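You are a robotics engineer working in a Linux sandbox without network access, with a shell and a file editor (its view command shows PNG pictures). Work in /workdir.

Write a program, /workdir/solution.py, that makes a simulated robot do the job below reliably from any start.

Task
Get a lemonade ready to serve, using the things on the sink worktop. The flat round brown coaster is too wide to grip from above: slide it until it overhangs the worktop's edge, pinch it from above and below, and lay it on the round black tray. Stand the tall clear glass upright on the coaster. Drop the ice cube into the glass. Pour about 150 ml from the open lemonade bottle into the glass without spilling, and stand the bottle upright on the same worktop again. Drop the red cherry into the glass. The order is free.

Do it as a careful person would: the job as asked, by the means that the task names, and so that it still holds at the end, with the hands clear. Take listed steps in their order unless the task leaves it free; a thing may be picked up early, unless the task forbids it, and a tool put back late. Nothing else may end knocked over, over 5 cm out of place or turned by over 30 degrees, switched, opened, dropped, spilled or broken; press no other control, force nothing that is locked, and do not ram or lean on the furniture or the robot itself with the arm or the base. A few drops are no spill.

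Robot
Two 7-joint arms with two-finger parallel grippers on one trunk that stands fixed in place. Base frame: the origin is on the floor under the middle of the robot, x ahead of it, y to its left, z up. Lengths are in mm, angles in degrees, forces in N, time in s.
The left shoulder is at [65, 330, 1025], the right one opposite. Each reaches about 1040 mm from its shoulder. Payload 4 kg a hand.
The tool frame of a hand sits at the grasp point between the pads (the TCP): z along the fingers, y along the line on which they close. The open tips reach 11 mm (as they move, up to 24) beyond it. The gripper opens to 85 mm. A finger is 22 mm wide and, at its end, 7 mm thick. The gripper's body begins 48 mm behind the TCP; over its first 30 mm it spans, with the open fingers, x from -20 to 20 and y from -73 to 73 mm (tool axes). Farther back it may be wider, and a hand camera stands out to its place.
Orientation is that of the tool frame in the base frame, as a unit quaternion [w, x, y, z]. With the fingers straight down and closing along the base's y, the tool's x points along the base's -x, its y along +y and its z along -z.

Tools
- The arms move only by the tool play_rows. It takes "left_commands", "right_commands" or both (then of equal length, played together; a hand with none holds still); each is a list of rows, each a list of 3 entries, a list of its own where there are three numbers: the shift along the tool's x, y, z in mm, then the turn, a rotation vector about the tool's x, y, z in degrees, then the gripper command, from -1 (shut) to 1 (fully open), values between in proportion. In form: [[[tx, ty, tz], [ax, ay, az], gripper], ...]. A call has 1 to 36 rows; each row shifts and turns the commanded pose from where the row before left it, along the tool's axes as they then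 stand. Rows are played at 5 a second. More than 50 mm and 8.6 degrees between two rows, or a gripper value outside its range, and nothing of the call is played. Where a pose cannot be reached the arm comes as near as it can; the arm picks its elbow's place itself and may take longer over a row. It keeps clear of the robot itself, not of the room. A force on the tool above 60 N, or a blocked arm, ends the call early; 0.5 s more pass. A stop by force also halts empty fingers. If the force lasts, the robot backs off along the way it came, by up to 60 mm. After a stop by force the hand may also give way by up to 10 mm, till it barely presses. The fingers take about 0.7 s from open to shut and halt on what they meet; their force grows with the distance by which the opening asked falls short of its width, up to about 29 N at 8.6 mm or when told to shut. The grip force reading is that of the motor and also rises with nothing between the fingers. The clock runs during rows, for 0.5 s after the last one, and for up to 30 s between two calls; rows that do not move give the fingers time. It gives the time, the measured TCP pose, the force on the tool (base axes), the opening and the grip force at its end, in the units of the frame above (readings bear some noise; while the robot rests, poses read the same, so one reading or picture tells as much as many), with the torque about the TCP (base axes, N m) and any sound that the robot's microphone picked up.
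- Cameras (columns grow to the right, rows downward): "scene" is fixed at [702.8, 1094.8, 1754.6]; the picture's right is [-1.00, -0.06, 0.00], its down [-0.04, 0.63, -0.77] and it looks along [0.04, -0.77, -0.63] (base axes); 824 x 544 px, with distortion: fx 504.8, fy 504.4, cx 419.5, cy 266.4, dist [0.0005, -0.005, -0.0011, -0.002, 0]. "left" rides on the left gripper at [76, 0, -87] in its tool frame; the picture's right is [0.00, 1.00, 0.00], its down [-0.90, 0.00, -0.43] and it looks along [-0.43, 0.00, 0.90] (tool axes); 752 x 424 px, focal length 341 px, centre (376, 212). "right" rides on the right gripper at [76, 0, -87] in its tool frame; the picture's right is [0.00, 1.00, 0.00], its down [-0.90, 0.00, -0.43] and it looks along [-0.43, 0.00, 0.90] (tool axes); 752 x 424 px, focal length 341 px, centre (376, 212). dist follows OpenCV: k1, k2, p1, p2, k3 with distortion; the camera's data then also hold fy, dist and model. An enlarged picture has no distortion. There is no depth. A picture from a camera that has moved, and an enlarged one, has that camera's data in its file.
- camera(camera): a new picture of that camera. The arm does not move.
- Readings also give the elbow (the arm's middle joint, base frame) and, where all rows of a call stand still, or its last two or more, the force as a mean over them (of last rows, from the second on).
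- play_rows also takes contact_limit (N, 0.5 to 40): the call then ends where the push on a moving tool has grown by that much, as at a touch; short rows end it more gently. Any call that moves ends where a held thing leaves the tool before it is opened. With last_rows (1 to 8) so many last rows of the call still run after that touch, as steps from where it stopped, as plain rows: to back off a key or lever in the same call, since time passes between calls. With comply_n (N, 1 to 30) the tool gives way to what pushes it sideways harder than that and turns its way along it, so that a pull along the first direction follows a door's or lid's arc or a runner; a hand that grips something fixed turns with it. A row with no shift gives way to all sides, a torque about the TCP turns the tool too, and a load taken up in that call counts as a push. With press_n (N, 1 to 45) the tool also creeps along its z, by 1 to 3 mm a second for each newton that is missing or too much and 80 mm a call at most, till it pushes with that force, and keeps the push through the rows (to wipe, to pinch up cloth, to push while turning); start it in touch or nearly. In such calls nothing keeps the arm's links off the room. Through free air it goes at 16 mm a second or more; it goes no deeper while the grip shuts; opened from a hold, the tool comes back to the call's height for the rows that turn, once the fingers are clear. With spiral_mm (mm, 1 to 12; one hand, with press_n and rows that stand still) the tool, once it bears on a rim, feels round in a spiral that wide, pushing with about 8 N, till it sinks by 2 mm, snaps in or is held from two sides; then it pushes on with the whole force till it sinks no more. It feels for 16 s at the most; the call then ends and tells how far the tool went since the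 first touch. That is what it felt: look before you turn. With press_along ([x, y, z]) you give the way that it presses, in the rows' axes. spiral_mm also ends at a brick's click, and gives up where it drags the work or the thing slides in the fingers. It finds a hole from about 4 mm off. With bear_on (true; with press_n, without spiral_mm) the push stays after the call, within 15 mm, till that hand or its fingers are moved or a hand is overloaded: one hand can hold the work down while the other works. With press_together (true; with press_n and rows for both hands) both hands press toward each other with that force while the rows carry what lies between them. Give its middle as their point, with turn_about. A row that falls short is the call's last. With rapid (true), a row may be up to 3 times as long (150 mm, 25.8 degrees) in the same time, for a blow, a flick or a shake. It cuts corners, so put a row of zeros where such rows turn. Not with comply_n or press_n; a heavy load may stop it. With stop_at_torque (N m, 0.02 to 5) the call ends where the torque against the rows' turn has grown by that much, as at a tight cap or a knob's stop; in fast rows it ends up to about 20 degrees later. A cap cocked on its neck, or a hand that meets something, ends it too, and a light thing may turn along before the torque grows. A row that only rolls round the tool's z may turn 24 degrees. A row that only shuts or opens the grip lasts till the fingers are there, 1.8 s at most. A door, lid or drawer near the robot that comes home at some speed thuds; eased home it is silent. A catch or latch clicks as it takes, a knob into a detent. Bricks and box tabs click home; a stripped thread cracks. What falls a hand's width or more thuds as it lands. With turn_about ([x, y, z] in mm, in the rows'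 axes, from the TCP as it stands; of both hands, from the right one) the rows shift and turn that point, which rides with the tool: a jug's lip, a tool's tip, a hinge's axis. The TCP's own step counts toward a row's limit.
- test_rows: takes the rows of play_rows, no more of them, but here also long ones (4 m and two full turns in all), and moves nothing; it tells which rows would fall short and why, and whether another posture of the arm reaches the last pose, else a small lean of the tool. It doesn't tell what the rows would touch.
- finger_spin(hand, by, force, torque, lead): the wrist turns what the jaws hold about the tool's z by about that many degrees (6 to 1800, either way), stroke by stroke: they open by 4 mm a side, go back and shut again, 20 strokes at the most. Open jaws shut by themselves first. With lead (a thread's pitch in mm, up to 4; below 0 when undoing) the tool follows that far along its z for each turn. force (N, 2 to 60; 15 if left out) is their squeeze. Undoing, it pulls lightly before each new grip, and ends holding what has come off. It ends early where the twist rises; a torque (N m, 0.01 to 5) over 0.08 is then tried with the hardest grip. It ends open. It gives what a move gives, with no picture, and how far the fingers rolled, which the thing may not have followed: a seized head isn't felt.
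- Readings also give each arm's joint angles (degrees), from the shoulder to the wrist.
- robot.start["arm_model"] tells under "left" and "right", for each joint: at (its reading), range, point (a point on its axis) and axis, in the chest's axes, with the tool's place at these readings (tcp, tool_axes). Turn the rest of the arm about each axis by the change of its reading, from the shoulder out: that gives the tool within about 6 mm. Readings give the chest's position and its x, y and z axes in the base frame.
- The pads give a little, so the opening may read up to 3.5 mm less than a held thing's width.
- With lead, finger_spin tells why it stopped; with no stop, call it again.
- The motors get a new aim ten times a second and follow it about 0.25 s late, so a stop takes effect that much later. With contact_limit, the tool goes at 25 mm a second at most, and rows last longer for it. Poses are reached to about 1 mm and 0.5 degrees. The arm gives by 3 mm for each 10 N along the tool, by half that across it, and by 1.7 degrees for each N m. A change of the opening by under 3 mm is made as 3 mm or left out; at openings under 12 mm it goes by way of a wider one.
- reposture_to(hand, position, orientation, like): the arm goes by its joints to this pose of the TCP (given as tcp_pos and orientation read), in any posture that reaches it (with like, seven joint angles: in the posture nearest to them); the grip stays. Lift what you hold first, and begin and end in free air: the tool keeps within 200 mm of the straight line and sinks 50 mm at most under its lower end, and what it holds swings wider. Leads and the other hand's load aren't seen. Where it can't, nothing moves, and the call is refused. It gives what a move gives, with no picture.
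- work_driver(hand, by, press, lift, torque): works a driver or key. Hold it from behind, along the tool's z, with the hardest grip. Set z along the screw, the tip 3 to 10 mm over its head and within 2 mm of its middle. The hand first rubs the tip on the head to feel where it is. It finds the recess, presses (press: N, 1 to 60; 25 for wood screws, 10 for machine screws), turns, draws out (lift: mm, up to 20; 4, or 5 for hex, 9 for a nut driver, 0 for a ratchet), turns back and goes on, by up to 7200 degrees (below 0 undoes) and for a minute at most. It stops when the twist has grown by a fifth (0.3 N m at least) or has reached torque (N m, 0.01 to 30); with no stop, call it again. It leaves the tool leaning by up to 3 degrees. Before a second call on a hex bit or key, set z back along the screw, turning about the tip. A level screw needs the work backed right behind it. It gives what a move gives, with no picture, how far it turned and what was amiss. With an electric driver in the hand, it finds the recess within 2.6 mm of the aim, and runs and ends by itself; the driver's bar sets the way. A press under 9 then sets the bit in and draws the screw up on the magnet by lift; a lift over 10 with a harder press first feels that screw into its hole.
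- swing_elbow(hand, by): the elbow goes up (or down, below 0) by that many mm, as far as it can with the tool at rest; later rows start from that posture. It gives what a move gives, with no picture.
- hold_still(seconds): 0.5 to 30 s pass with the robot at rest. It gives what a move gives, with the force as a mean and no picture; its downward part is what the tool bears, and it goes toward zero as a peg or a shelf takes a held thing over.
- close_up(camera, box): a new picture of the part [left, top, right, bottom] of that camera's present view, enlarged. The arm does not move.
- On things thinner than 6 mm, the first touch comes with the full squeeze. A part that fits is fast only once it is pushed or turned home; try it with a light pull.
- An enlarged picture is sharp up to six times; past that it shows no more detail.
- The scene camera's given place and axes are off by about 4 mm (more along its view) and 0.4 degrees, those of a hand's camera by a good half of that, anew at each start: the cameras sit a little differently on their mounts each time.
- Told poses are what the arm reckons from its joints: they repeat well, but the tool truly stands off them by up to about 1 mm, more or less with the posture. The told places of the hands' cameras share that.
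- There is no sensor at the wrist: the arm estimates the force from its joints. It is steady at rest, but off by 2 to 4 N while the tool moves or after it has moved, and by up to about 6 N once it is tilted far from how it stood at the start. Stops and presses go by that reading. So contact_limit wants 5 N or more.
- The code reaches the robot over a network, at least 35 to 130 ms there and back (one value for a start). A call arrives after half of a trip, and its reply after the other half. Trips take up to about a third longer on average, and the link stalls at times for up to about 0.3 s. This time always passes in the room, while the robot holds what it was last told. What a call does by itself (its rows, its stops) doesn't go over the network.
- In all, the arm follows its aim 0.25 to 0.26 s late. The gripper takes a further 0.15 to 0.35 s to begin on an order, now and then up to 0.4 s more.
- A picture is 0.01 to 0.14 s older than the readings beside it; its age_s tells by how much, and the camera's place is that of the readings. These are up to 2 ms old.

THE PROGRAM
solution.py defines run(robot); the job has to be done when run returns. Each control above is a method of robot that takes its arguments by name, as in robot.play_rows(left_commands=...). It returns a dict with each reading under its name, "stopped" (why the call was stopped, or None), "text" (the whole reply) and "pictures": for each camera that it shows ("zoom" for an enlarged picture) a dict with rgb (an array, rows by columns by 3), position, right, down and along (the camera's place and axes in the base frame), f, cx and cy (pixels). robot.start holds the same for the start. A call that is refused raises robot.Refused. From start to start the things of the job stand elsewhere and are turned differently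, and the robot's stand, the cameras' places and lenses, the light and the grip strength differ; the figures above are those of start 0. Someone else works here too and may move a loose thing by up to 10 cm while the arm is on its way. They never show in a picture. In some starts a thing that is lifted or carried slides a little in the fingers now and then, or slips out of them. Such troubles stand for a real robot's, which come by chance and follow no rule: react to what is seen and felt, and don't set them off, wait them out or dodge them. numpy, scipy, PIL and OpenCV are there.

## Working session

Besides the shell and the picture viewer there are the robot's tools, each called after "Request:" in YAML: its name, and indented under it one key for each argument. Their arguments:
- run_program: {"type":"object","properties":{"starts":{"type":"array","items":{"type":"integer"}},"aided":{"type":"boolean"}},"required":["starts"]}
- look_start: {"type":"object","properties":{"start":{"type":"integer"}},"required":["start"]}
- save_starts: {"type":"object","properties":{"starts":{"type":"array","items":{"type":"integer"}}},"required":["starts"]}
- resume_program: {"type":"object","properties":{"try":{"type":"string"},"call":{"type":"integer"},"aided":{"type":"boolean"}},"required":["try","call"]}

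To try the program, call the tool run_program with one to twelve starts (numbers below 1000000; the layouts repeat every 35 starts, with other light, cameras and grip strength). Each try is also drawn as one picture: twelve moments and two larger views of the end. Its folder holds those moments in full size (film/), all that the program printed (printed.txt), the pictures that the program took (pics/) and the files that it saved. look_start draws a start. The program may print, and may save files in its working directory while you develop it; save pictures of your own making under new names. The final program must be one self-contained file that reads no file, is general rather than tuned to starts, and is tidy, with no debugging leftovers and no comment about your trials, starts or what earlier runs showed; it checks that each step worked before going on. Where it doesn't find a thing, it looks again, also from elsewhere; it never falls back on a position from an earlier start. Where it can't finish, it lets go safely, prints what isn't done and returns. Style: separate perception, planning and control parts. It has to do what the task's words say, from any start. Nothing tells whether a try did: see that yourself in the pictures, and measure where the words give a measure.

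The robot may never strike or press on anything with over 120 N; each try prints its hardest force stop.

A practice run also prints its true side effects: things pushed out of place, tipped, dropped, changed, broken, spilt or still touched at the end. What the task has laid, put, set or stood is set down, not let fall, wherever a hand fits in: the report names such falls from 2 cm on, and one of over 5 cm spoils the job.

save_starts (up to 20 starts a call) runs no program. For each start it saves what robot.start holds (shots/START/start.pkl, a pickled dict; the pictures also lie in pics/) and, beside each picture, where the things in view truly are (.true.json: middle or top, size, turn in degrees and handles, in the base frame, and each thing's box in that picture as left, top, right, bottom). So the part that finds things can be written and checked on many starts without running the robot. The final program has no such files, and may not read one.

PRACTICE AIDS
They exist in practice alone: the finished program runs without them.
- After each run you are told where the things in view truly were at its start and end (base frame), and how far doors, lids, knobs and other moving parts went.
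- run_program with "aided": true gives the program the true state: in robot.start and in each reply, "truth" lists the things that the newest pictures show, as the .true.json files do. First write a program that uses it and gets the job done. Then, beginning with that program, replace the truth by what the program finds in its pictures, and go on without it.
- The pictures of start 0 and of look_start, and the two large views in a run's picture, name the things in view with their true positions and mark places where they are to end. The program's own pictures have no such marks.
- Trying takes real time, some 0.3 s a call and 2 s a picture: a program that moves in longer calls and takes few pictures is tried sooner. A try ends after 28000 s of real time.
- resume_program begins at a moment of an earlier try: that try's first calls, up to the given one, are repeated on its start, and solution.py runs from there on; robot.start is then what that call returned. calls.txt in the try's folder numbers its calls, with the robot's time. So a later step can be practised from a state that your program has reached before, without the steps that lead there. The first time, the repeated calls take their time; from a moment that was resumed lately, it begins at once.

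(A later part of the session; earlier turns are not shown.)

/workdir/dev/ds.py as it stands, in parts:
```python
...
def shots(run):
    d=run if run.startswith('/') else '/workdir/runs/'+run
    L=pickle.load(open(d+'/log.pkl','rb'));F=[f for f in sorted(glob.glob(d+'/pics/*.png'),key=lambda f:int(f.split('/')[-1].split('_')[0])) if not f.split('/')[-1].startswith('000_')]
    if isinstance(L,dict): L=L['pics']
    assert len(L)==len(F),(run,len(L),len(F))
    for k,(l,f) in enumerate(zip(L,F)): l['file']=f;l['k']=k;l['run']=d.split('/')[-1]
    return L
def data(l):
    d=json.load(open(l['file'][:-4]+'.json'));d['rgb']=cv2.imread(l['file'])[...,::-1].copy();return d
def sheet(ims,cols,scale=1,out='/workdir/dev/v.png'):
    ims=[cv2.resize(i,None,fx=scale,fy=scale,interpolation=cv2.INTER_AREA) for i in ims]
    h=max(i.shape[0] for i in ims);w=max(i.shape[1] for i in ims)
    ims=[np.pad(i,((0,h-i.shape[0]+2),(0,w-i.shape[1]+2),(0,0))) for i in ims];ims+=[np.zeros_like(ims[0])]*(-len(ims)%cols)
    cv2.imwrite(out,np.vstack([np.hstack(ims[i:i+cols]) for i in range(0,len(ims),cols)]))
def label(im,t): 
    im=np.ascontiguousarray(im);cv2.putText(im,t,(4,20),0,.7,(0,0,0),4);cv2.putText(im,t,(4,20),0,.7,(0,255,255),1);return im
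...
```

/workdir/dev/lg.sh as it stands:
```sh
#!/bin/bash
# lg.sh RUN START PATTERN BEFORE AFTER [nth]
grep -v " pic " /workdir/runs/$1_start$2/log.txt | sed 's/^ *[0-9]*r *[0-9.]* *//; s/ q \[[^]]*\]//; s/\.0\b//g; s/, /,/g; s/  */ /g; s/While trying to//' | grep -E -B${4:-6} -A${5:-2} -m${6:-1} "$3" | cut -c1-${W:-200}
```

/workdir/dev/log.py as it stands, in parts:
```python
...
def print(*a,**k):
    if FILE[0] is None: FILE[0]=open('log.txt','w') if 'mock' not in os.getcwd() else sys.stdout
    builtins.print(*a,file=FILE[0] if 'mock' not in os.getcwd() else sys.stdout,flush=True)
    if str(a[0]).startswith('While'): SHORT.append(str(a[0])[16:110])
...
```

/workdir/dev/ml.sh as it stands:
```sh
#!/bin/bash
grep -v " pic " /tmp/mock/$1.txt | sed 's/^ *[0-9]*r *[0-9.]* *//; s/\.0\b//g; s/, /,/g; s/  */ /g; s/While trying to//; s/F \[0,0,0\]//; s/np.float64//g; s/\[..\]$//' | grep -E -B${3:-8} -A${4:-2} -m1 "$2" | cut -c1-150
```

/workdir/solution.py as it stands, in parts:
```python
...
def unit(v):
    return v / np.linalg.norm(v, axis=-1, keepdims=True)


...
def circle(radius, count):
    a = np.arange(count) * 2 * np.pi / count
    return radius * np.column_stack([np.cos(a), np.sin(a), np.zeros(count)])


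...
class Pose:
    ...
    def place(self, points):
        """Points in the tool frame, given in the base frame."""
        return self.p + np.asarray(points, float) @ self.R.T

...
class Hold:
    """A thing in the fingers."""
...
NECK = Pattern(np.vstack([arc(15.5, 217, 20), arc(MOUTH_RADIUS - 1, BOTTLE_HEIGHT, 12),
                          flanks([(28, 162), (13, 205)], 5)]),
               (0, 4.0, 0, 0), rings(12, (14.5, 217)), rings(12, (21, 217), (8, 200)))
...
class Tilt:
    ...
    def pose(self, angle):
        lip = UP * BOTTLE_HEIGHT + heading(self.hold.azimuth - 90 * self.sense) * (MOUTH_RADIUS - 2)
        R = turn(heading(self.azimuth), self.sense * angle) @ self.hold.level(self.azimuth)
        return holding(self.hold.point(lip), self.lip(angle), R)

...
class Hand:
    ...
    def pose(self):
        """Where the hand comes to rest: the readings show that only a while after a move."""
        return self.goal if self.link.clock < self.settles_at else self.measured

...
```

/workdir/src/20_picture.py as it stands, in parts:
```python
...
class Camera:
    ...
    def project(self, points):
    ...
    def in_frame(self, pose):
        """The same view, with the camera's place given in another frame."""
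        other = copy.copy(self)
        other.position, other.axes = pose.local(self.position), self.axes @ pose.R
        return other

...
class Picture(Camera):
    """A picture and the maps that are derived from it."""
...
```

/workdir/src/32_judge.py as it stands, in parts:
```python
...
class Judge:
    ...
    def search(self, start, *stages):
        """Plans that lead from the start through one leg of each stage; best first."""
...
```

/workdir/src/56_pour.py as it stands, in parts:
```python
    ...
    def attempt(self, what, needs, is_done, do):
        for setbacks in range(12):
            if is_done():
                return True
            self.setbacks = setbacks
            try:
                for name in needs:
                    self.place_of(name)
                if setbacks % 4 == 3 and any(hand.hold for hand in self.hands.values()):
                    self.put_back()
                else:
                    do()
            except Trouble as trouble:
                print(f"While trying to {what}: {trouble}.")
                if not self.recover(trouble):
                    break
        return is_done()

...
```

```bash
cd /workdir && grep -h "neck" runs/021_*/log.txt | grep -v " pic " | grep -v pour | tr -s ' ' | tr '\n' ';'; echo; for s in 109 131; do echo == $s; dev/lg.sh 021 $s "no way" 7 3 1;  dev/lg.sh 021 $s "no way" 0 100 1 | grep -v " pour [0-9]" | grep -v "play 1 " | head -50; done
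```

```text
 92 neck 0.56 [1. 1. 1.]; 93 neck 0.57 [0. 0. 0.]; 92 neck 0.53 [-4. -0. 0.]; 93 neck 0.56 [-4. -0. 2.]; 122 neck 0.52 [2. 1. 1.]; 123 neck 0.53 [ 2. 1. -2.]; 174 neck 0.52 [ 1. -1. 2.]; 175 neck 0.51 [ 1. -1. -1.]; 104 neck 0.53 [-1. 1. 0.]; 105 neck 0.56 [ 0. -0. -3.]; 104 neck 0.57 [ 2. -0. -1.]; 105 neck 0.37 [-2. 0. 1.]; 96 neck 0.55 [ 2. -1. -2.]; 97 neck 0.58 [ 2. -1. -5.]; 98 neck 0.56 [0. 0. 3.]; 99 neck 0.58 [-2. -2. 3.]; 94 neck 0.54 [-1. 0. -1.]; 95 neck 0.58 [-1. 0. -2.]; 94 neck 0.56 [ 1. 1. -4.]; 95 neck 0.54 [ 1. 2. -3.]; 132 neck 0.55 [ 1. 0. -1.]; 133 neck 0.61 [ 2. 0. -4.];
== 109
 look 88 approach:bottle 0.70 0.13 err [909,-185,910]
426.8 r play 2 [868,-183,1026] F [-1,3,-1] w 85.2 0.1 
 look 90 approach:bottle 0.64 0.18 err [909,-186,910]
428.2 r play 1 [889,-184,1018] F [0,2,0] w 85.2 0 
 look 92 approach:bottle 0.56 0.15 err [909,-185,910]
429.8 r play 2 [909,-187,1010] F [0,2,-2] w 85.2 0.1 
431.5 r play 1 [909,-186,1011] F [0,3,0] w 57.6 35.2 
 pour the lemonade: no way was found to tip the bottle over the glass and watch it.
 pour the lemonade: no way was found to tip the bottle over the glass and watch it.
 pour the lemonade: no way was found to tip the bottle over the glass and watch it.
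434.6 r play 3 [909,-186,1076] F [0,2,-4] w 57.6 35.1 
 pour the lemonade: no way was found to tip the bottle over the glass and watch it.
 pour the lemonade: no way was found to tip the bottle over the glass and watch it.
 pour the lemonade: no way was found to tip the bottle over the glass and watch it.
434.6 r play 3 [909,-186,1076] F [0,2,-4] w 57.6 35.1 
435.6 r play 2 [910,-186,1076] F [-1,2,-4] w 57.6 35 
442.3 r play 33 [908,-186,1011] F [-2,2,-2] w 57.6 35.1 stopped in row 31 (right hand): the force on the tool changed by as much as was asked; the commanded pose now ["stopped in row 31 (right hand): 
446.5 r play 9 [788,-164,1120] F [0,2,-1] w 85.2 0.2 
 look 94 stand:bottle 0.73 0.15 err [907,-185,910]
456.5 r play 4 [710,-182,1270] F [0,2,-1] w 85.2 0 
463.3 r repo 0 [602,-207,1270] F [-1,3,0] w 85.2 0 
465.1 r play 6 [758,-171,1075] F [-1,3,0] w 85.2 0.1 
 look 96 approach:bottle 0.71 0.30 err [909,-185,910]
467 r play 3 [819,-178,1074] F [-2,2,0] w 85.2 0 
 look 98 approach:bottle 0.70 0.31 err [908,-184,910]
468.5 r play 2 [842,-178,1043] F [-1,2,-1] w 85.2 0.1 
 look 100 approach:bottle 0.66 0.28 err [908,-185,910]
470 r play 2 [864,-182,1010] F [-1,2,-1] w 85.2 0 
 look 102 approach:bottle 0.63 0.22 err [909,-186,910]
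 look 104 approach:bottle 0.62 0.27 err [908,-186,910]
474.4 r play 2 [907,-186,1010] F [-1,2,-1] w 85.2 0.1 
 pour the lemonade: no way was found to tip the bottle over the glass and watch it.
 pour the lemonade: no way was found to tip the bottle over the glass and watch it.
 pour the lemonade: no way was found to tip the bottle over the glass and watch it.
478.9 r play 3 [908,-187,1076] F [-1,3,-5] w 58.4 35.7 
479.9 r play 2 [908,-187,1076] F [0,2,-5] w 58.4 35.2 
486.5 r play 33 [908,-186,1011] F [-1,3,-1] w 58.4 35.9 stopped in row 30 (right hand): the force on the tool changed by as much as was asked; the commanded pose now ["stopped in row 30 (right hand): 
490.1 r play 9 [780,-163,1076] F [-1,3,-1] w 85.2 0.1 
 look 106 stand:bottle 0.70 0.28 err [908,-185,910]
501.6 r play 5 [703,-182,1271] F [-1,2,-1] w 85.2 0.1 
511 r repo 0 [700,-253,1271] F [0,2,0] w 85.2 0.1 
512.5 r play 4 [780,-245,1126] F [0,2,0] w 85.2 0.1 
 look 108 approach:bottle 0.69 0.17 err [909,-185,910]
514.4 r play 3 [833,-220,1105] F [0,2,0] w 85.2 0 
 look 110 approach:bottle 0.71 0.10 err [909,-185,910]
516.7 r play 2 [852,-212,1063] F [0,1,0] w 85.2 0 
 look 112 approach:bottle 0.68 0.10 err [909,-185,910]
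518.5 r play 2 [872,-203,1022] F [-1,2,-1] w 85.2 0 
 look 114 approach:bottle 0.58 0.10 err [909,-186,910]
 look 116 approach:bottle 0.55 0.11 err [909,-186,910]
522.4 r play 2 [909,-187,1009] F [0,2,0] w 85.2 0 
533.2 l repo 0 [369,-99,1270] F [-2,0,-2] w 85.2 0 
535 l play 5 [462,-228,1113] F [-1,-1,-3] w 85.2 0.1 
 look 118 pour:glass 0.51 0.23 err [546,-465,920]
537.4 r play 3 [910,-187,1074] F [-1,2,-4] w 58 34.6 
545.1 r play 35 [600,-563,1078] F [0,2,-4] w 58 33.5 
 look 120 pour:glass 0.47 0.26 err [545,-467,920]
 122 neck 0.52 [2. 1. 1.]
549 r play 12 [600,-563,1059] F [-1,1,-4] w 58 33.6 
 123 neck 0.53 [ 2. 1. -2.]
550.9 r play 5 [606,-576,1051] F [0,2,-5] w 57.2 31.9 
== 131
143.4 r play 2 [457,-856,943] F [-1,-2,0] w 55 0 
145.6 r play 9 [457,-856,932] F [-1,-1,1] w 55 0.1 stopped in row 8 (right hand): the force on the tool changed by as much as was asked; the commanded pose now l ["stopped in row 8 (right hand): the f
146.6 r play 2 [456,-858,933] F [0,-2,0] w 55 0 
153 r play 29 [216,-617,932] F [1,-3,-1] w 55 0.1 
155.5 r play 9 [186,-587,1042] F [1,-2,-2] w 55 0.1 
 look 29 draw_coaster_to_edge:coaster 0.75 0.21 err [182,-582,910]
158.4 r play 6 [185,-587,1268] F [-1,-3,-2] w 50.6 0.1 
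 REFUSED reposture_to reposture_to was refused: it found no way there; nothing moved
 lay the coaster on the tray: reposture_to was refused: it found no way there; nothing moved.
160 r play 1 [185,-588,1270] F [1,-3,-3] w 50.6 0 
174.6 r repo 0 [87,-653,1210] F [2,-5,-1] w 50.6 0 
 REFUSED reposture_to reposture_to was refused: it found no way there; nothing moved
 lay the coaster on the tray: reposture_to was refused: it found no way there; nothing moved.
174.6 r repo 0 [87,-653,1210] F [2,-5,-1] w 50.6 0 
176.2 r play 5 [81,-573,1032] F [2,-7,1] w 50.6 0 
 look 31 approach:coaster 0.50 0.20 err [182,-582,910]
179 r play 9 [111,-576,913] F [0,-6,-2] w 49.9 0 
181 r play 7 [126,-577,913] F [1,-6,-1] w 50.6 0.1 
185.4 r play 9 [126,-576,1113] F [2,-4,-2] w 6.1 33.3 
189.5 r play 17 [512,-542,1175] F [0,-3,0] w 6.1 33.7 
 look 33 lay_coaster:tray 0.68 0.18 err [580,-512,910]
193.7 r play 16 [557,-519,991] F [1,-3,0] w 6.1 32.7 
198.2 r play 14 [524,-536,952] F [2,-2,0] w 25.9 0 
199.8 r play 5 [488,-553,1062] F [0,-2,-1] w 25.9 0 
 look 35 lay_coaster:coaster 0.84 0.32 err [586,-507,914]
209.1 r play 35 [298,-828,1072] F [1,-6,-2] w 85.1 0.1 
 look 37 approach:glass 0.81 0.22 err [355,-949,910]
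210.8 r play 3 [321,-875,1047] F [0,-4,-1] w 85.1 0 
 look 39 approach:glass 0.83 0.27 err [354,-950,910]
212.2 r play 2 [330,-896,1037] F [1,-4,0] w 85.1 0 
 look 41 approach:glass 0.85 0.25 err [354,-950,910]
 look 43 approach:glass 0.82 0.25 err [354,-950,910]
 look 45 approach:glass 0.73 0.30 err [356,-951,910]
215.8 r play 2 [357,-951,1009] F [0,-5,-2] w 85.1 0.1 
219.1 r play 3 [357,-951,1075] F [1,-5,-5] w 61.4 34.2 
222.6 r play 15 [440,-671,1076] F [1,-4,-3] w 61.4 34.5 
 slide 47 [-3. 0. 1.] True
 look 48 stand:coaster 0.45 0.29 err [585,-508,914]
225.8 r play 10 [585,-508,1077] F [2,-4,-3] w 61.4 34.4 
231.6 r play 29 [585,-508,1020] F [2,-6,1] w 61.4 34.4 stopped in row 26 (right hand): the force on the tool changed by as much as was asked; the commanded pose now ["stopped in row 26 (right hand): t
234.9 r play 8 [467,-510,1085] F [2,-4,-1] w 85.1 0 
 look 50 stand:coaster 0.72 0.29 err [583,-507,914]
 look 52 stand:glass 0.77 0.29 err [585,-509,920]
269.6 r play 16 [459,-274,1017] F [0,-3,0] w 62.1 0.1 
 look 54 approach:ice 0.62 0.24 err [608,-234,910]
272.5 r play 3 [498,-263,961] F [2,-2,0] w 62.4 0 
 look 56 approach:ice 0.66 0.30 err [608,-234,910]
274.5 r play 4 [573,-242,972] F [0,-4,-1] w 62.1 0.1 
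278.7 r play 18 [600,-236,937] F [1,-4,0] w 62.1 0.1 
281.8 r play 3 [600,-236,1003] F [2,-4,-1] w 25.9 35.2 
286.2 r play 18 [494,-358,1072] F [1,-4,-3] w 25.9 35.2 
 look 58 drop:glass 0.68 0.26 err [585,-508,920]
289 r play 7 [542,-438,1124] F [1,-4,-1] w 25.9 34.7 
 look 61 drop:glass 0.67 0.29 err [583,-508,920]
291.4 r play 7 [580,-500,1110] F [0,-3,-2] w 25.9 35 
295.6 r play 12 [493,-358,1072] F [2,-5,-1] w 43.5 0 
 novelty 63 23
 look 64 drop:glass 0.68 0.25 err [584,-508,920]
321.9 r play 9 [410,-570,1039] F [0,-1,-1] w 55.7 0.1 
 look 66 approach:cherry 0.63 0.03 err [337,-521,910]
324.4 r play 4 [370,-544,983] F [1,-2,0] w 55.7 0.1 
```

```bash
cd /workdir && q(){ grep -v " pic " runs/$1/log.txt | grep -v "^ *pour [0-9]" | grep -v "look " | sed 's/^ *[0-9]*r *[0-9.]* *//; s/ F \[[^]]*\]//; s/\.0\b//g; s/, /,/g; s/  */ /g; s/While trying to//' | awk -v a=$2 -v b=$3 '{t=$1+0; if(t>0) c=t; if(c>=a&&c<=b) print}' | grep -v "play 1 " | cut -c1-150; }; q 021_start109 420 432;echo ...; q 021_start109 520 700; echo; q 021_start131 360 700; grep -c "no way" runs/021_start{109,131}/log.txt
```

```text
420 r repo 0 [767,-172,1270] w 85.2 0 q [31,20,11,78,57,27,-67] 
421.8 r play 4 [767,-173,1126] w 85.2 0 q [66,43,72,97,64,-10,-103] 
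423.6 r play 3 [825,-178,1106] w 85.2 0.1 q [56,47,64,88,66,-9,-107] 
425.2 r play 2 [847,-180,1066] w 85.2 0.1 q [54,56,69,86,57,-15,-106] 
426.8 r play 2 [868,-183,1026] w 85.2 0.1 q [52,63,71,84,51,-18,-106] 
429.8 r play 2 [909,-187,1010] w 85.2 0.1 q [46,64,65,75,55,-14,-108] 
 pour the lemonade: no way was found to tip the bottle over the glass and watch it.
 pour the lemonade: no way was found to tip the bottle over the glass and watch it.
 pour the lemonade: no way was found to tip the bottle over the glass and watch it.
...
522.4 r play 2 [909,-187,1009] w 85.2 0 q [-2,51,-8,74,60,-20,-44] 
533.2 l repo 0 [369,-99,1270] w 85.2 0 q [23,-2,-10,126,54,-49,-42] 
535 l play 5 [462,-228,1113] w 85.2 0.1 q [35,34,-8,114,34,-60,-14] 
537.4 r play 3 [910,-187,1074] w 58 34.6 q [-6,47,-15,69,86,-14,-68] 
545.1 r play 35 [600,-563,1078] w 58 33.5 q [-48,32,6,96,99,-74,-55] 
549 r play 12 [600,-563,1059] w 58 33.6 q [-48,30,4,114,78,-66,9] 
550.9 r play 5 [606,-576,1051] w 57.2 31.9 q [-48,34,5,116,71,-70,31] 
562.8 r play 2 [604,-570,1070] w 57.2 31.9 q [-47,32,5,118,67,-72,43] 
572.6 r play 2 [601,-564,1084] w 57.2 32.1 q [-47,32,5,120,65,-75,53] 
593.2 r play 9 [601,-566,1059] w 57.2 31.5 q [-48,32,4,117,71,-69,31] 
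601.8 r hold 0 [601,-566,1059] w 57.2 31.7 q [-48,32,4,117,71,-69,31] 
606.1 r play 17 [600,-564,1091] w 57.2 31.5 q [-49,31,5,95,100,-74,-56] 
611.6 l play 21 [290,657,1272] w 85.2 0 q [12,-3,64,69,4,92,-2] 
619.9 r play 35 [909,-186,1095] w 57.2 31.4 q [1,44,-16,72,132,9,-123] 
627.1 r play 33 [908,-184,1011] w 57.2 31.1 q [-7,53,-31,77,148,21,-128] 
 stand the bottle on the worktop: the bottle met nothing to stand on.
 stand the bottle on the worktop: the right hand has no way to go on.
 stand the bottle on the worktop: the right hand has no way to go on.
 stand the bottle on the worktop: the right hand has no way to go on.
 stand the bottle on the worktop: the right hand has no way to go on.
 stand the bottle on the worktop: the right hand has no way to go on.
 stand the bottle on the worktop: the right hand has no way to go on.
 stand the bottle on the worktop: the right hand has no way to go on.
 stand the bottle on the worktop: the right hand has no way to go on.
 stand the bottle on the worktop: the right hand has no way to go on.
 stand the bottle on the worktop: the right hand has no way to go on.
 stand the bottle on the worktop: the right hand has no way to go on.
630.8 r play 36 [907,-184,1009] w 57.2 31 q [-7,54,-33,77,150,23,-128] stopped in row 5 (right hand): the force on the tool changed by as much as was 
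633.5 r play 4 [828,-198,1038] w 85.2 0 q [-13,44,-38,94,151,28,-132] 
UNDONE []

362.1 r play 5 [415,-388,1210] w 85.1 0.1 q [45,15,19,89,-130,-105,65] 
379.2 r repo 0 [115,-539,1130] w 85.1 0 q [-141,5,-5,117,-39,106,142] 
380.6 r play 3 [114,-539,1021] w 85.1 0 q [-143,18,-7,128,-37,87,155] 
 inspect 72 cherry [ 337. -521. 910.] True 0.76 0.03 [263,-542,910]
412.9 r play 10 [320,-604,1039] w 56.3 0.1 q [-87,18,-53,95,15,75,-15] 
414.8 r play 4 [285,-570,983] w 56.3 0 q [-92,13,-53,110,12,63,-13] 
416.1 r play 2 [257,-539,981] w 56.3 0 q [-98,5,-54,116,5,61,-5] 
420.4 r play 19 [257,-539,936] w 56.3 0.1 q [-94,12,-54,122,12,52,-13] 
425.4 r play 3 [257,-540,1002] w 19.2 4.6 q [-99,3,-54,114,3,65,-2] 
430.2 r play 21 [420,-572,1072] w 19.2 5 q [-106,26,-41,116,-61,62,128] 
434.2 r play 10 [507,-539,1123] w 19.2 4 q [-63,17,-34,80,-11,70,55] 
436.6 r play 7 [577,-512,1108] w 19.2 4.4 q [-51,23,-33,75,-5,67,45] 
441.6 r play 15 [419,-572,1072] w 37.8 0 q [-107,26,-43,116,-60,61,127] 
 novelty 83 20.5
458 r play 23 [660,-321,1126] w 85.1 0 q [16,10,18,122,10,-22,-11] 
459.7 r play 3 [716,-320,1104] w 85.1 0 q [13,19,16,114,12,-23,-15] 
461.1 r play 2 [738,-319,1064] w 85.1 0.1 q [12,26,16,114,10,-29,-15] 
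462.5 r play 2 [758,-320,1024] w 85.1 0.1 q [12,32,16,112,9,-34,-15] 
465.1 r play 2 [800,-319,1008] w 85.1 0.1 q [10,37,15,105,9,-32,-16] 
476.5 l repo 0 [525,-202,1270] w 85.1 0 q [21,26,-13,90,-108,50,124] 
477.9 l play 4 [524,-202,1114] w 85.1 0 q [22,39,-12,101,-121,60,152] 
 pour the lemonade: the right hand has no way to go on.
 pour the lemonade: the right hand has no way to go on.
 pour the lemonade: the right hand has no way to go on.
487.6 l play 27 [287,656,1271] w 85.1 0 q [-46,-1,10,69,0,91,0] 
489.1 r play 3 [800,-319,1076] w 56.3 34.5 q [9,30,12,101,13,-22,-17] 
490.6 r play 5 [801,-316,1076] w 56.3 34.3 q [46,42,55,96,-29,-8,-9] 
497.4 r play 33 [799,-316,1009] w 56.3 34.5 q [42,47,48,100,-28,-17,-12] stopped in row 31 (right hand): the force on the tool changed by as much as w
501 r play 9 [684,-277,1118] w 85.1 0 q [73,35,76,112,-36,-6,-2] 
512.3 r play 4 [604,-284,1270] w 85.1 0 q [101,34,116,105,-30,22,0] 
517.8 r repo 0 [671,-244,1270] w 85.1 0.1 q [40,16,8,92,-96,-58,76] 
519.2 r play 4 [671,-244,1106] w 85.1 0.1 q [40,28,9,108,-80,-58,43] 
521.8 r play 3 [722,-272,1094] w 85.1 0.1 q [35,32,11,103,-76,-52,43] 
523.2 r play 2 [743,-284,1056] w 85.1 0.1 q [33,38,12,102,-71,-52,36] 
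524.6 r play 2 [761,-296,1019] w 85.1 0 q [30,43,12,101,-67,-51,30] 
527.4 r play 2 [799,-317,1010] w 85.1 0 q [27,46,13,95,-65,-47,31] 
 pour the lemonade: no way was found to tip the bottle over the glass and watch it.
 pour the lemonade: no way was found to tip the bottle over the glass and watch it.
 pour the lemonade: no way was found to tip the bottle over the glass and watch it.
532 r play 3 [799,-316,1075] w 57.9 35.1 q [27,40,14,93,-72,-44,42] 
534.9 r play 11 [799,-316,1075] w 57.9 34 q [2,33,1,106,-1,-36,0] 
541.6 r play 33 [799,-316,1010] w 57.9 34.2 q [2,41,1,108,-1,-47,0] stopped in row 30 (right hand): the force on the tool changed by as much as was as
545.1 r play 9 [671,-320,1102] w 85.1 0.1 q [0,18,-1,127,2,-43,-1] 
556.7 r play 2 [659,-320,1125] w 85.1 0 q [-1,10,-1,121,3,-21,-3] 
559.3 r play 3 [715,-318,1106] w 85.1 0.1 q [0,18,-1,114,3,-22,-2] 
560.8 r play 2 [737,-318,1065] w 85.1 0 q [0,25,0,113,2,-28,-2] 
562.3 r play 2 [757,-317,1025] w 85.1 0 q [0,32,0,112,2,-34,-1] 
565 r play 2 [799,-316,1009] w 85.1 0 q [0,37,0,104,2,-31,-2] 
576 l repo 0 [425,-154,1270] w 85.1 0.1 q [28,8,-11,115,47,-43,-36] 
578.2 l play 8 [471,-217,1113] w 85.1 0.1 q [36,33,-6,114,33,-60,-14] 
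 pour the lemonade: the right hand has no way to go on.
581.1 l play 4 [605,-197,1114] w 85.1 0.1 q [23,53,4,67,80,-77,-59] 
583.2 r play 3 [799,-316,1074] w 57.9 34.6 q [0,30,0,101,2,-21,-2] 
590 r play 31 [550,-612,1078] w 57.9 34.2 q [-85,22,-54,128,13,-29,10] 
594.5 r play 12 [549,-610,1059] w 57.9 34.6 q [-48,22,-28,136,-16,-54,63] 
596.4 r play 5 [544,-621,1053] w 57.9 34.5 q [-43,26,-22,138,-16,-66,76] 
635.8 r play 11 [545,-621,1053] w 57.9 33.9 q [-42,27,-22,138,-17,-67,76] 
644.4 r hold 0 [544,-620,1053] w 57.9 33.5 q [-42,27,-22,139,-17,-67,76] 
647.4 r play 11 [542,-631,1099] w 57.9 34.1 q [-36,27,-15,139,-16,-77,100] 
656.3 r play 11 [545,-622,1054] w 57.9 33.9 q [-43,27,-23,138,-17,-67,76] 
664.9 r hold 0 [545,-622,1053] w 57.9 34.3 q [-43,27,-23,138,-17,-67,76] 
669.1 r play 17 [548,-611,1083] w 57.9 34.1 q [-86,21,-55,128,16,-28,8] 
670.9 l play 4 [606,-196,1270] w 85.1 0.2 q [23,45,5,54,84,-75,-81] 
680.9 l repo 0 [290,658,1270] w 85.1 0.1 q [-46,0,10,68,0,92,0] 
688.8 r play 31 [799,-316,1081] w 57.9 33.3 q [7,30,9,101,8,-21,-11] 
695.9 r play 33 [798,-316,1010] w 57.9 34 q [8,37,10,105,6,-32,-10] stopped in row 33 (right hand): the force on the tool changed by as much as was as
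699.4 r play 9 [676,-319,1119] w 85.1 0 q [9,12,10,120,7,-22,-7] 
UNDONE []
runs/021_start109/log.txt:17
runs/021_start131/log.txt:10
```

```bash
cd /workdir && for s in 106 108 109 112 113 114 116 117 118 120 131; do echo -n "$s: "; grep -E "^ *pour [0-9]" runs/021_start$s/log.txt | python3 -c "
import sys,re
o=[];sc=[]
for l in sys.stdin:
    m=re.search(r'pour (\d+) .*angle (\S+) amount (\d+) (\w+) neck (\S+) \[(.*)\]',l);v=[float(x) for x in m[6].split()];sc.append(float(m[5]))
    if max(map(abs,v))>3: o.append('%s a%s %s %s'%(m[1],m[2],m[5],v[2]))
print('n',len(sc),'score %.2f-%.2f'%(min(sc),max(sc)),o)"; done; grep -E "^ *pour [0-9]" runs/021_start109/log.txt | cut -c7-80
```

```text
106: n 39 score 0.44-0.55 []
108: n 39 score 0.17-0.30 ['96 a61.9 0.21 -21.0', '98 a63.8 0.21 -21.0', '99 a64.8 0.21 -21.0', '100 a65.8 0.20 -20.0', '101 a66.7 0.20 -21.0', '102 a67.7 0.20 -20.0', '106 a71.5 0.19 -21.0', '107 a72.5 0.17 -20.0', '108 a73.4 0.19 -21.0']
109: n 38 score 0.00-0.49 ['127 a62.9 0.15 -6.0', '128 a63.8 0.19 -6.0', '129 a64.8 0.21 -6.0', '130 a65.8 0.22 -4.0', '131 a66.7 0.21 -10.0', '132 a67.7 0.32 -15.0', '133 a68.6 0.39 -11.0', '134 a69.6 0.45 -15.0', '140 a75.4 0.49 4.0', '143 a78.2 0.41 -13.0', '145 a80.2 0.40 10.0', '146 a81.1 0.40 10.0', '151 a85.9 0.15 10.0', '152 a86.2 0.20 8.0', '153 a86.4 0.22 8.0', '154 a86.9 0.17 10.0', '155 a87.5 0.14 13.0', '156 a88.0 0.13 12.0', '157 a88.6 0.14 13.0', '158 a89.1 0.10 13.0', '159 a89.5 0.09 10.0', '160 a89.8 0.00 -60.0', '161 a89.6 0.05 21.0', '162 a60.0 0.09 15.0']
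112: n 41 score 0.34-0.52 []
113: n 36 score 0.34-0.47 ['116 a69.6 0.37 -4.0', '118 a71.5 0.34 -4.0', '119 a72.5 0.35 -4.0', '121 a74.4 0.36 -4.0', '122 a75.4 0.36 -4.0', '123 a76.3 0.38 -4.0', '124 a77.3 0.37 -4.0', '125 a78.2 0.38 -4.0', '126 a79.2 0.39 -4.0', '127 a80.2 0.40 -4.0']
114: n 37 score 0.14-0.35 ['124 a77.3 0.17 -13.0', '127 a80.2 0.16 -13.0', '128 a81.1 0.15 -13.0', '129 a82.1 0.15 -13.0', '130 a83.0 0.16 -26.0', '131 a84.0 0.17 -25.0', '132 a85.0 0.15 -25.0', '133 a85.9 0.15 -25.0', '134 a86.9 0.16 -25.0', '135 a87.1 0.15 -25.0', '136 a87.4 0.14 -25.0', '137 a87.6 0.15 -25.0', '138 a88.3 0.16 -24.0', '139 a88.8 0.14 -24.0', '140 a88.8 0.16 -24.0', '141 a88.8 0.15 -24.0', '142 a89.0 0.16 -24.0']
116: n 35 score 0.18-0.46 []
117: n 43 score 0.22-0.41 ['107 a66.7 0.23 -22.0', '110 a69.6 0.22 -22.0', '112 a71.5 0.22 -22.0']
118: n 37 score 0.33-0.51 ['97 a61.0 0.51 -4.0']
120: n 39 score 0.00-0.16 ['97 a61.0 0.09 -60.0', '98 a61.9 0.06 -60.0', '99 a62.9 0.00 -60.0', '100 a63.8 0.02 -60.0', '101 a64.8 0.00 -60.0', '102 a65.8 0.00 -60.0', '103 a66.7 0.00 -60.0', '104 a67.7 0.00 -60.0', '105 a68.6 0.00 -60.0', '106 a69.6 0.00 -60.0', '107 a70.6 0.00 -60.0', '108 a71.5 0.00 -60.0', '109 a72.5 0.00 -60.0', '110 a73.4 0.00 -60.0', '111 a74.4 0.00 -60.0', '112 a75.4 0.00 -59.0', '113 a76.3 0.00 -60.0', '114 a77.3 0.00 -60.0', '115 a78.2 0.00 -60.0', '116 a79.2 0.00 -60.0', '117 a80.2 0.00 -60.0', '118 a81.1 0.00 -60.0', '119 a82.1 0.00 -60.0', '120 a83.0 0.00 -60.0', '121 a84.0 0.00 -60.0', '122 a85.0 0.00 -60.0', '123 a85.9 0.00 -60.0', '124 a86.5 0.00 -60.0', '125 a87.4 0.00 -60.0', '126 a87.6 0.00 -60.0', '127 a87.9 0.00 -60.0', '128 a88.5 0.05 -38.0', '129 a89.0 0.01 -19.0', '130 a89.4 0.00 -60.0', '131 a90.0 0.04 -18.0', '132 a90.5 0.04 -18.0', '133 a90.5 0.00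 -60.0', '134 a90.4 0.00 -60.0', '135 a60.0 0.16 -5.0']
131: n 45 score 0.20-0.45 ['145 a70.6 0.39 -4.0', '146 a71.5 0.39 -4.0', '147 a72.5 0.36 -4.0', '148 a73.4 0.36 -4.0', '158 a83.0 0.34 5.0', '159 a84.0 0.34 4.0', '160 a85.0 0.34 5.0', '161 a85.9 0.23 7.0', '162 a86.9 0.27 7.0', '163 a87.5 0.26 8.0', '164 a87.7 0.26 6.0', '165 a87.9 0.20 8.0', '166 a88.4 0.26 9.0', '167 a88.9 0.27 9.0', '168 a89.5 0.26 10.0', '169 a90.0 0.22 11.0', '170 a90.4 0.25 11.0', '171 a90.8 0.24 11.0', '173 a89.7 0.32 9.0', '174 a89.8 0.28 9.0', '175 a90.2 0.24 10.0', '176 a90.5 0.22 10.0', '177 a90.8 0.26 12.0', '178 a91.1 0.23 11.0']
pour 125 t 552.0 angle 61.0 amount 0 False neck 0.04 [ 0.  0. -1.]
pour 126 t 553.0 angle 61.9 amount 0 False neck 0.18 [ 0.  0. -3.]
pour 127 t 554.1 angle 62.9 amount 0 False neck 0.15 [ 0.  0. -6.]
pour 128 t 555.1 angle 63.8 amount 0 False neck 0.19 [ 0.  0. -6.]
pour 129 t 556.2 angle 64.8 amount 0 False neck 0.21 [ 0.  0. -6.]
pour 130 t 557.2 angle 65.8 amount 0 False neck 0.22 [ 0.  0. -4.]
pour 131 t 558.3 angle 66.7 amount 0 False neck 0.21 [  0.   0. -10.]
pour 132 t 559.4 angle 67.7 amount 0 False neck 0.32 [  0.   0. -15.]
pour 133 t 560.4 angle 68.6 amount 0 False neck 0.39 [  0.   0. -11.]
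pour 134 t 561.5 angle 69.6 amount 0 False neck 0.45 [  0.   0. -15.]
pour 135 t 562.8 angle 70.6 amount 0 False neck 0.46 [0. 0. 2.]
pour 136 t 563.8 angle 71.5 amount 0 False neck 0.49 [0. 0. 3.]
pour 137 t 564.9 angle 72.5 amount 0 False neck 0.47 [0. 0. 3.]
pour 138 t 566.0 angle 73.4 amount 0 False neck 0.49 [0. 0. 3.]
pour 139 t 567.1 angle 74.4 amount 0 False neck 0.48 [0. 0. 1.]
pour 140 t 568.2 angle 75.4 amount 0 False neck 0.49 [0. 0. 4.]
pour 141 t 569.2 angle 76.3 amount 0 False neck 0.48 [ 0.  0. -1.]
pour 142 t 570.2 angle 77.3 amount 0 False neck 0.44 [ 0.  0. -2.]
pour 143 t 571.3 angle 78.2 amount 0 False neck 0.41 [  0.   0. -13.]
pour 144 t 572.6 angle 79.2 amount 0 False neck 0.38 [0. 0. 2.]
pour 145 t 573.6 angle 80.2 amount 0 False neck 0.40 [ 0.  0. 10.]
pour 146 t 574.8 angle 81.1 amount 0 False neck 0.40 [ 0.  0. 10.]
pour 147 t 575.8 angle 82.1 amount 0 False neck 0.35 [0. 0. 2.]
pour 148 t 576.9 angle 83.0 amount 0 False neck 0.36 [0. 0. 2.]
pour 149 t 577.9 angle 84.0 amount 0 False neck 0.27 [0. 0. 3.]
pour 150 t 579.0 angle 85.0 amount 0 True neck 0.26 [0. 0. 2.]
pour 151 t 580.0 angle 85.9 amount 17 True neck 0.15 [ 0.  0. 10.]
pour 152 t 581.1 angle 86.2 amount 42 True neck 0.20 [0. 0. 8.]
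pour 153 t 582.1 angle 86.4 amount 55 True neck 0.22 [0. 0. 8.]
pour 154 t 583.2 angle 86.9 amount 63 True neck 0.17 [ 0.  0. 10.]
pour 155 t 584.2 angle 87.5 amount 76 True neck 0.14 [ 0.  0. 13.]
pour 156 t 585.2 angle 88.0 amount 86 True neck 0.13 [ 0.  0. 12.]
pour 157 t 586.2 angle 88.6 amount 97 True neck 0.14 [ 0.  0. 13.]
pour 158 t 587.3 angle 89.1 amount 109 True neck 0.10 [ 0.  0. 13.]
pour 159 t 588.4 angle 89.5 amount 122 True neck 0.09 [ 0.  0. 10.]
pour 160 t 589.5 angle 89.8 amount 136 True neck 0.00 [  0.   0. -60.]
pour 161 t 590.5 angle 89.6 amount 147 True neck 0.05 [ 0.  0. 21.]
pour 162 t 601.8 angle 60.0 amount 146 True neck 0.09 [ 0.  0. 15.]
```

```bash
cd /workdir && export OMP_NUM_THREADS=1 OPENBLAS_NUM_THREADS=1; cat src/20_picture.py; cat > dev/t_neck.py <<'E'
import sys;sys.path.insert(0,'/workdir/dev');sys.path.insert(0,'/workdir')
from ds import *
import solution as S
def pic(l):
    d=data(l);s=l['camera'];p,R=l['hands'][s][:2];d['position']=S.Pose(p,R).place(l['eyes'][s]);return S.Picture(d)
def held(l):
    s=next(iter(l['holds']));p,R=l['hands'][s][:2];return S.Pose(p,R),S.Hold(l['hands'][s][3],*l['holds'][s])
def draw(l,hold=None):
    P=pic(l);pose,h=held(l);hold=hold or h;b=P.in_frame(S.Pose(pose.place(hold.foot),pose.R@hold.upright.T));im=data(l)['rgb'][...,::-1].copy()
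    t=S.unit(b.position*[1,1,0]);ax=np.stack([t,np.cross(S.UP,t),S.UP])
    for x in b.project(S.NECK.lines[:,0]@ax): cv2.circle(im,(int(x[0]),int(x[1])),2,(0,0,255),-1)
    return label(im,'%s %d %.0f'%(l['run'],l['k'],l.get('angle',0)))
if __name__=='__main__':
    sheet([draw(shots('021_start'+a.split(':')[0])[int(a.split(':')[1])]) for a in sys.argv[1:]],3,.7)
E
python dev/t_neck.py 109:125 109:134 109:152 120:97 120:110 120:128 108:96 108:120 114:135 106:120 131:160 131:175
```

```text
# ======================================================================
# Perception
# ======================================================================

class Camera:
    """Where a camera stands and how it maps the room."""

    def __init__(self, data):
        self.position = np.array(data["position"], float)
        self.axes = np.array([data["right"], data["down"], data["along"]], float)
        self.focal = np.float32([data["f"], data.get("fy", data["f"])])
        self.centre = np.float32([data["cx"], data["cy"]])
        self.dist = np.float32(data.get("dist", np.zeros(5)))
        self.size = np.array(data["rgb"].shape[1::-1])

    def project(self, points):
        offsets = (np.asarray(points) - self.position).astype(np.float32)
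        seen = (offsets.reshape(-1, 3) @ self.axes.T.astype(np.float32)).reshape(offsets.shape)
        depth = np.maximum(seen[..., 2], 1.0)
        x, y = seen[..., 0] / depth, seen[..., 1] / depth
        if self.dist.any():
            k1, k2, p1, p2, k3 = self.dist
            r = np.minimum(x * x + y * y, 2.0)
            bulge = 1 + r * (k1 + r * (k2 + r * k3))
            x, y = (x * bulge + 2 * p1 * x * y + p2 * (r + 2 * x * x),
                    y * bulge + 2 * p2 * x * y + p1 * (r + 2 * y * y))
        (fx, fy), (cx, cy) = self.focal, self.centre
        return np.stack([x * fx + cx, y * fy + cy], -1)

    def pixel_size(self, points):
        """Millimetres per pixel at points."""
        return np.maximum((points - self.position) @ self.axes[2], 1.0) / self.focal[0]

    def in_frame(self, pose):
        """The same view, with the camera's place given in another frame."""
        other = copy.copy(self)
        other.position, other.axes = pose.local(self.position), self.axes @ pose.R
        return other

    def box_around(self, points):
        """The part of the picture, in its own proportions, that holds these points."""
        pixels = np.clip(self.project(points), 0, self.size)
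        share = np.clip((np.ptp(pixels, axis=0) / self.size).max(), 1 / 6, 1.0)
        corner = np.clip((pixels.min(0) + pixels.max(0) - share * self.size) / 2, 0, (1 - share) * self.size)
        return [int(value) for value in (*corner, *(corner + share * self.size))]


class Picture(Camera):
    """A picture and the maps that are derived from it."""

    def __init__(self, data, hidden=()):
        """hidden: the corners of bodies that are known to block the view."""
        super().__init__(data)
        self.rgb = data["rgb"]
        logs = self.logs()
        self.free = self.masked(np.ones(logs.shape[:2], np.float32), hidden)
        gx, gy = (cv2.Scharr(logs, cv2.CV_32F, *order) / 32 for order in ((1, 0), (0, 1)))
        squares = np.dstack([(gx * gx - gy * gy).mean(2), (2 * gx * gy).mean(2), (gx * gx + gy * gy).mean(2)])
        squares *= cv2.erode(self.free, np.ones((5, 5)))[..., None]
        energy = cv2.GaussianBlur(squares[..., 2], (0, 0), min(self.focal[0] / 200, 8.0))
        grain = max(4 * float(np.median(energy[self.free > 0])), 2e-5)
        hues = logs[..., :2] - logs[..., 1:]
        hues -= np.median(hues[self.free > 0], 0)
        self.tints = cv2.pyrDown(np.dstack([hues, np.abs(hues).sum(2), np.log1p(energy / grain)]))
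        self.edge_maps = list(self.edges(squares, grain))

    def logs(self):
        return np.log(cv2.GaussianBlur(self.rgb.astype(np.float32), (0, 0), 0.7) + 25.0)

    @staticmethod
    def edges(squares, grain):
        """Ever coarser maps of the doubled direction of lines, as long as each line stands out (0 to 1)."""
        near = cv2.GaussianBlur(squares, (0, 0), 0.9)
        for level in range(4):
            around = cv2.GaussianBlur(near[..., 2], (0, 0), 3.0)
            yield near[..., :2] / (0.7 * near[..., 2] + 0.6 * around + grain * 0.5 ** (level / 2))[..., None]
            near = cv2.GaussianBlur(cv2.pyrDown(near), (0, 0), 0.5)

    def masked(self, mask, bodies):
        for body in bodies:
            ahead = body[(body - self.position) @ self.axes[2] > 10]
            if len(ahead) > 2:
                outline = cv2.convexHull(np.clip(self.project(ahead), -30000, 30000).astype(np.int32))
                cv2.fillConvexPoly(mask, outline, 0.0)
        return mask

    def without(self, bodies, beyond=None):
        """The same picture without the parts that show these bodies, or that lie beyond an area."""
        other = copy.copy(self)
        other.free = self.masked(self.free.copy(), bodies)
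        if beyond is not None:
            other.free *= 1 - self.masked(np.ones_like(self.free), [beyond])
        return other

    @staticmethod
    def sample(image, pixels):
        """The values of a map at these pixels; zero outside of it."""
        flat = pixels.reshape(-1, 2)
        padded = np.zeros((-(-len(flat) // 1024) * 1024, 2), np.float32)
        padded[:len(flat)] = flat
        values = cv2.remap(image, padded.reshape(-1, 1024, 2), None, cv2.INTER_LINEAR)
        return values.reshape(len(padded), -1)[:len(flat)].reshape(pixels.shape[:-1] + image.shape[2:])

    def shows(self, points):
        return self.sample(self.free, self.project(points))

    def tint(self, points, weights):
        """A weighted sum of redness, yellowness, saturation and texture at the points, and whether they are in view."""
        pixels = self.project(points)
        return self.sample(self.tints, pixels / 2) @ np.float32(weights), self.sample(self.free, pixels)

    def support(self, points, tangents, tolerance):
        """How well a line in the picture runs along each tangent, within so many mm of its point."""
        pixels = self.project(points)
        along = self.project(points + tangents) - pixels
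        a, b = along[..., 0], along[..., 1]
        width = tolerance / np.median(self.pixel_size(points.reshape(-1, 3)[::7]))
        level = int(np.clip(round(math.log2(width)), 0, 3))
        found = self.sample(self.edge_maps[level], pixels / 2 ** level)
        return (found[..., 0] * (b * b - a * a) - found[..., 1] * 2 * a * b) / (a * a + b * b + 1e-12)
```

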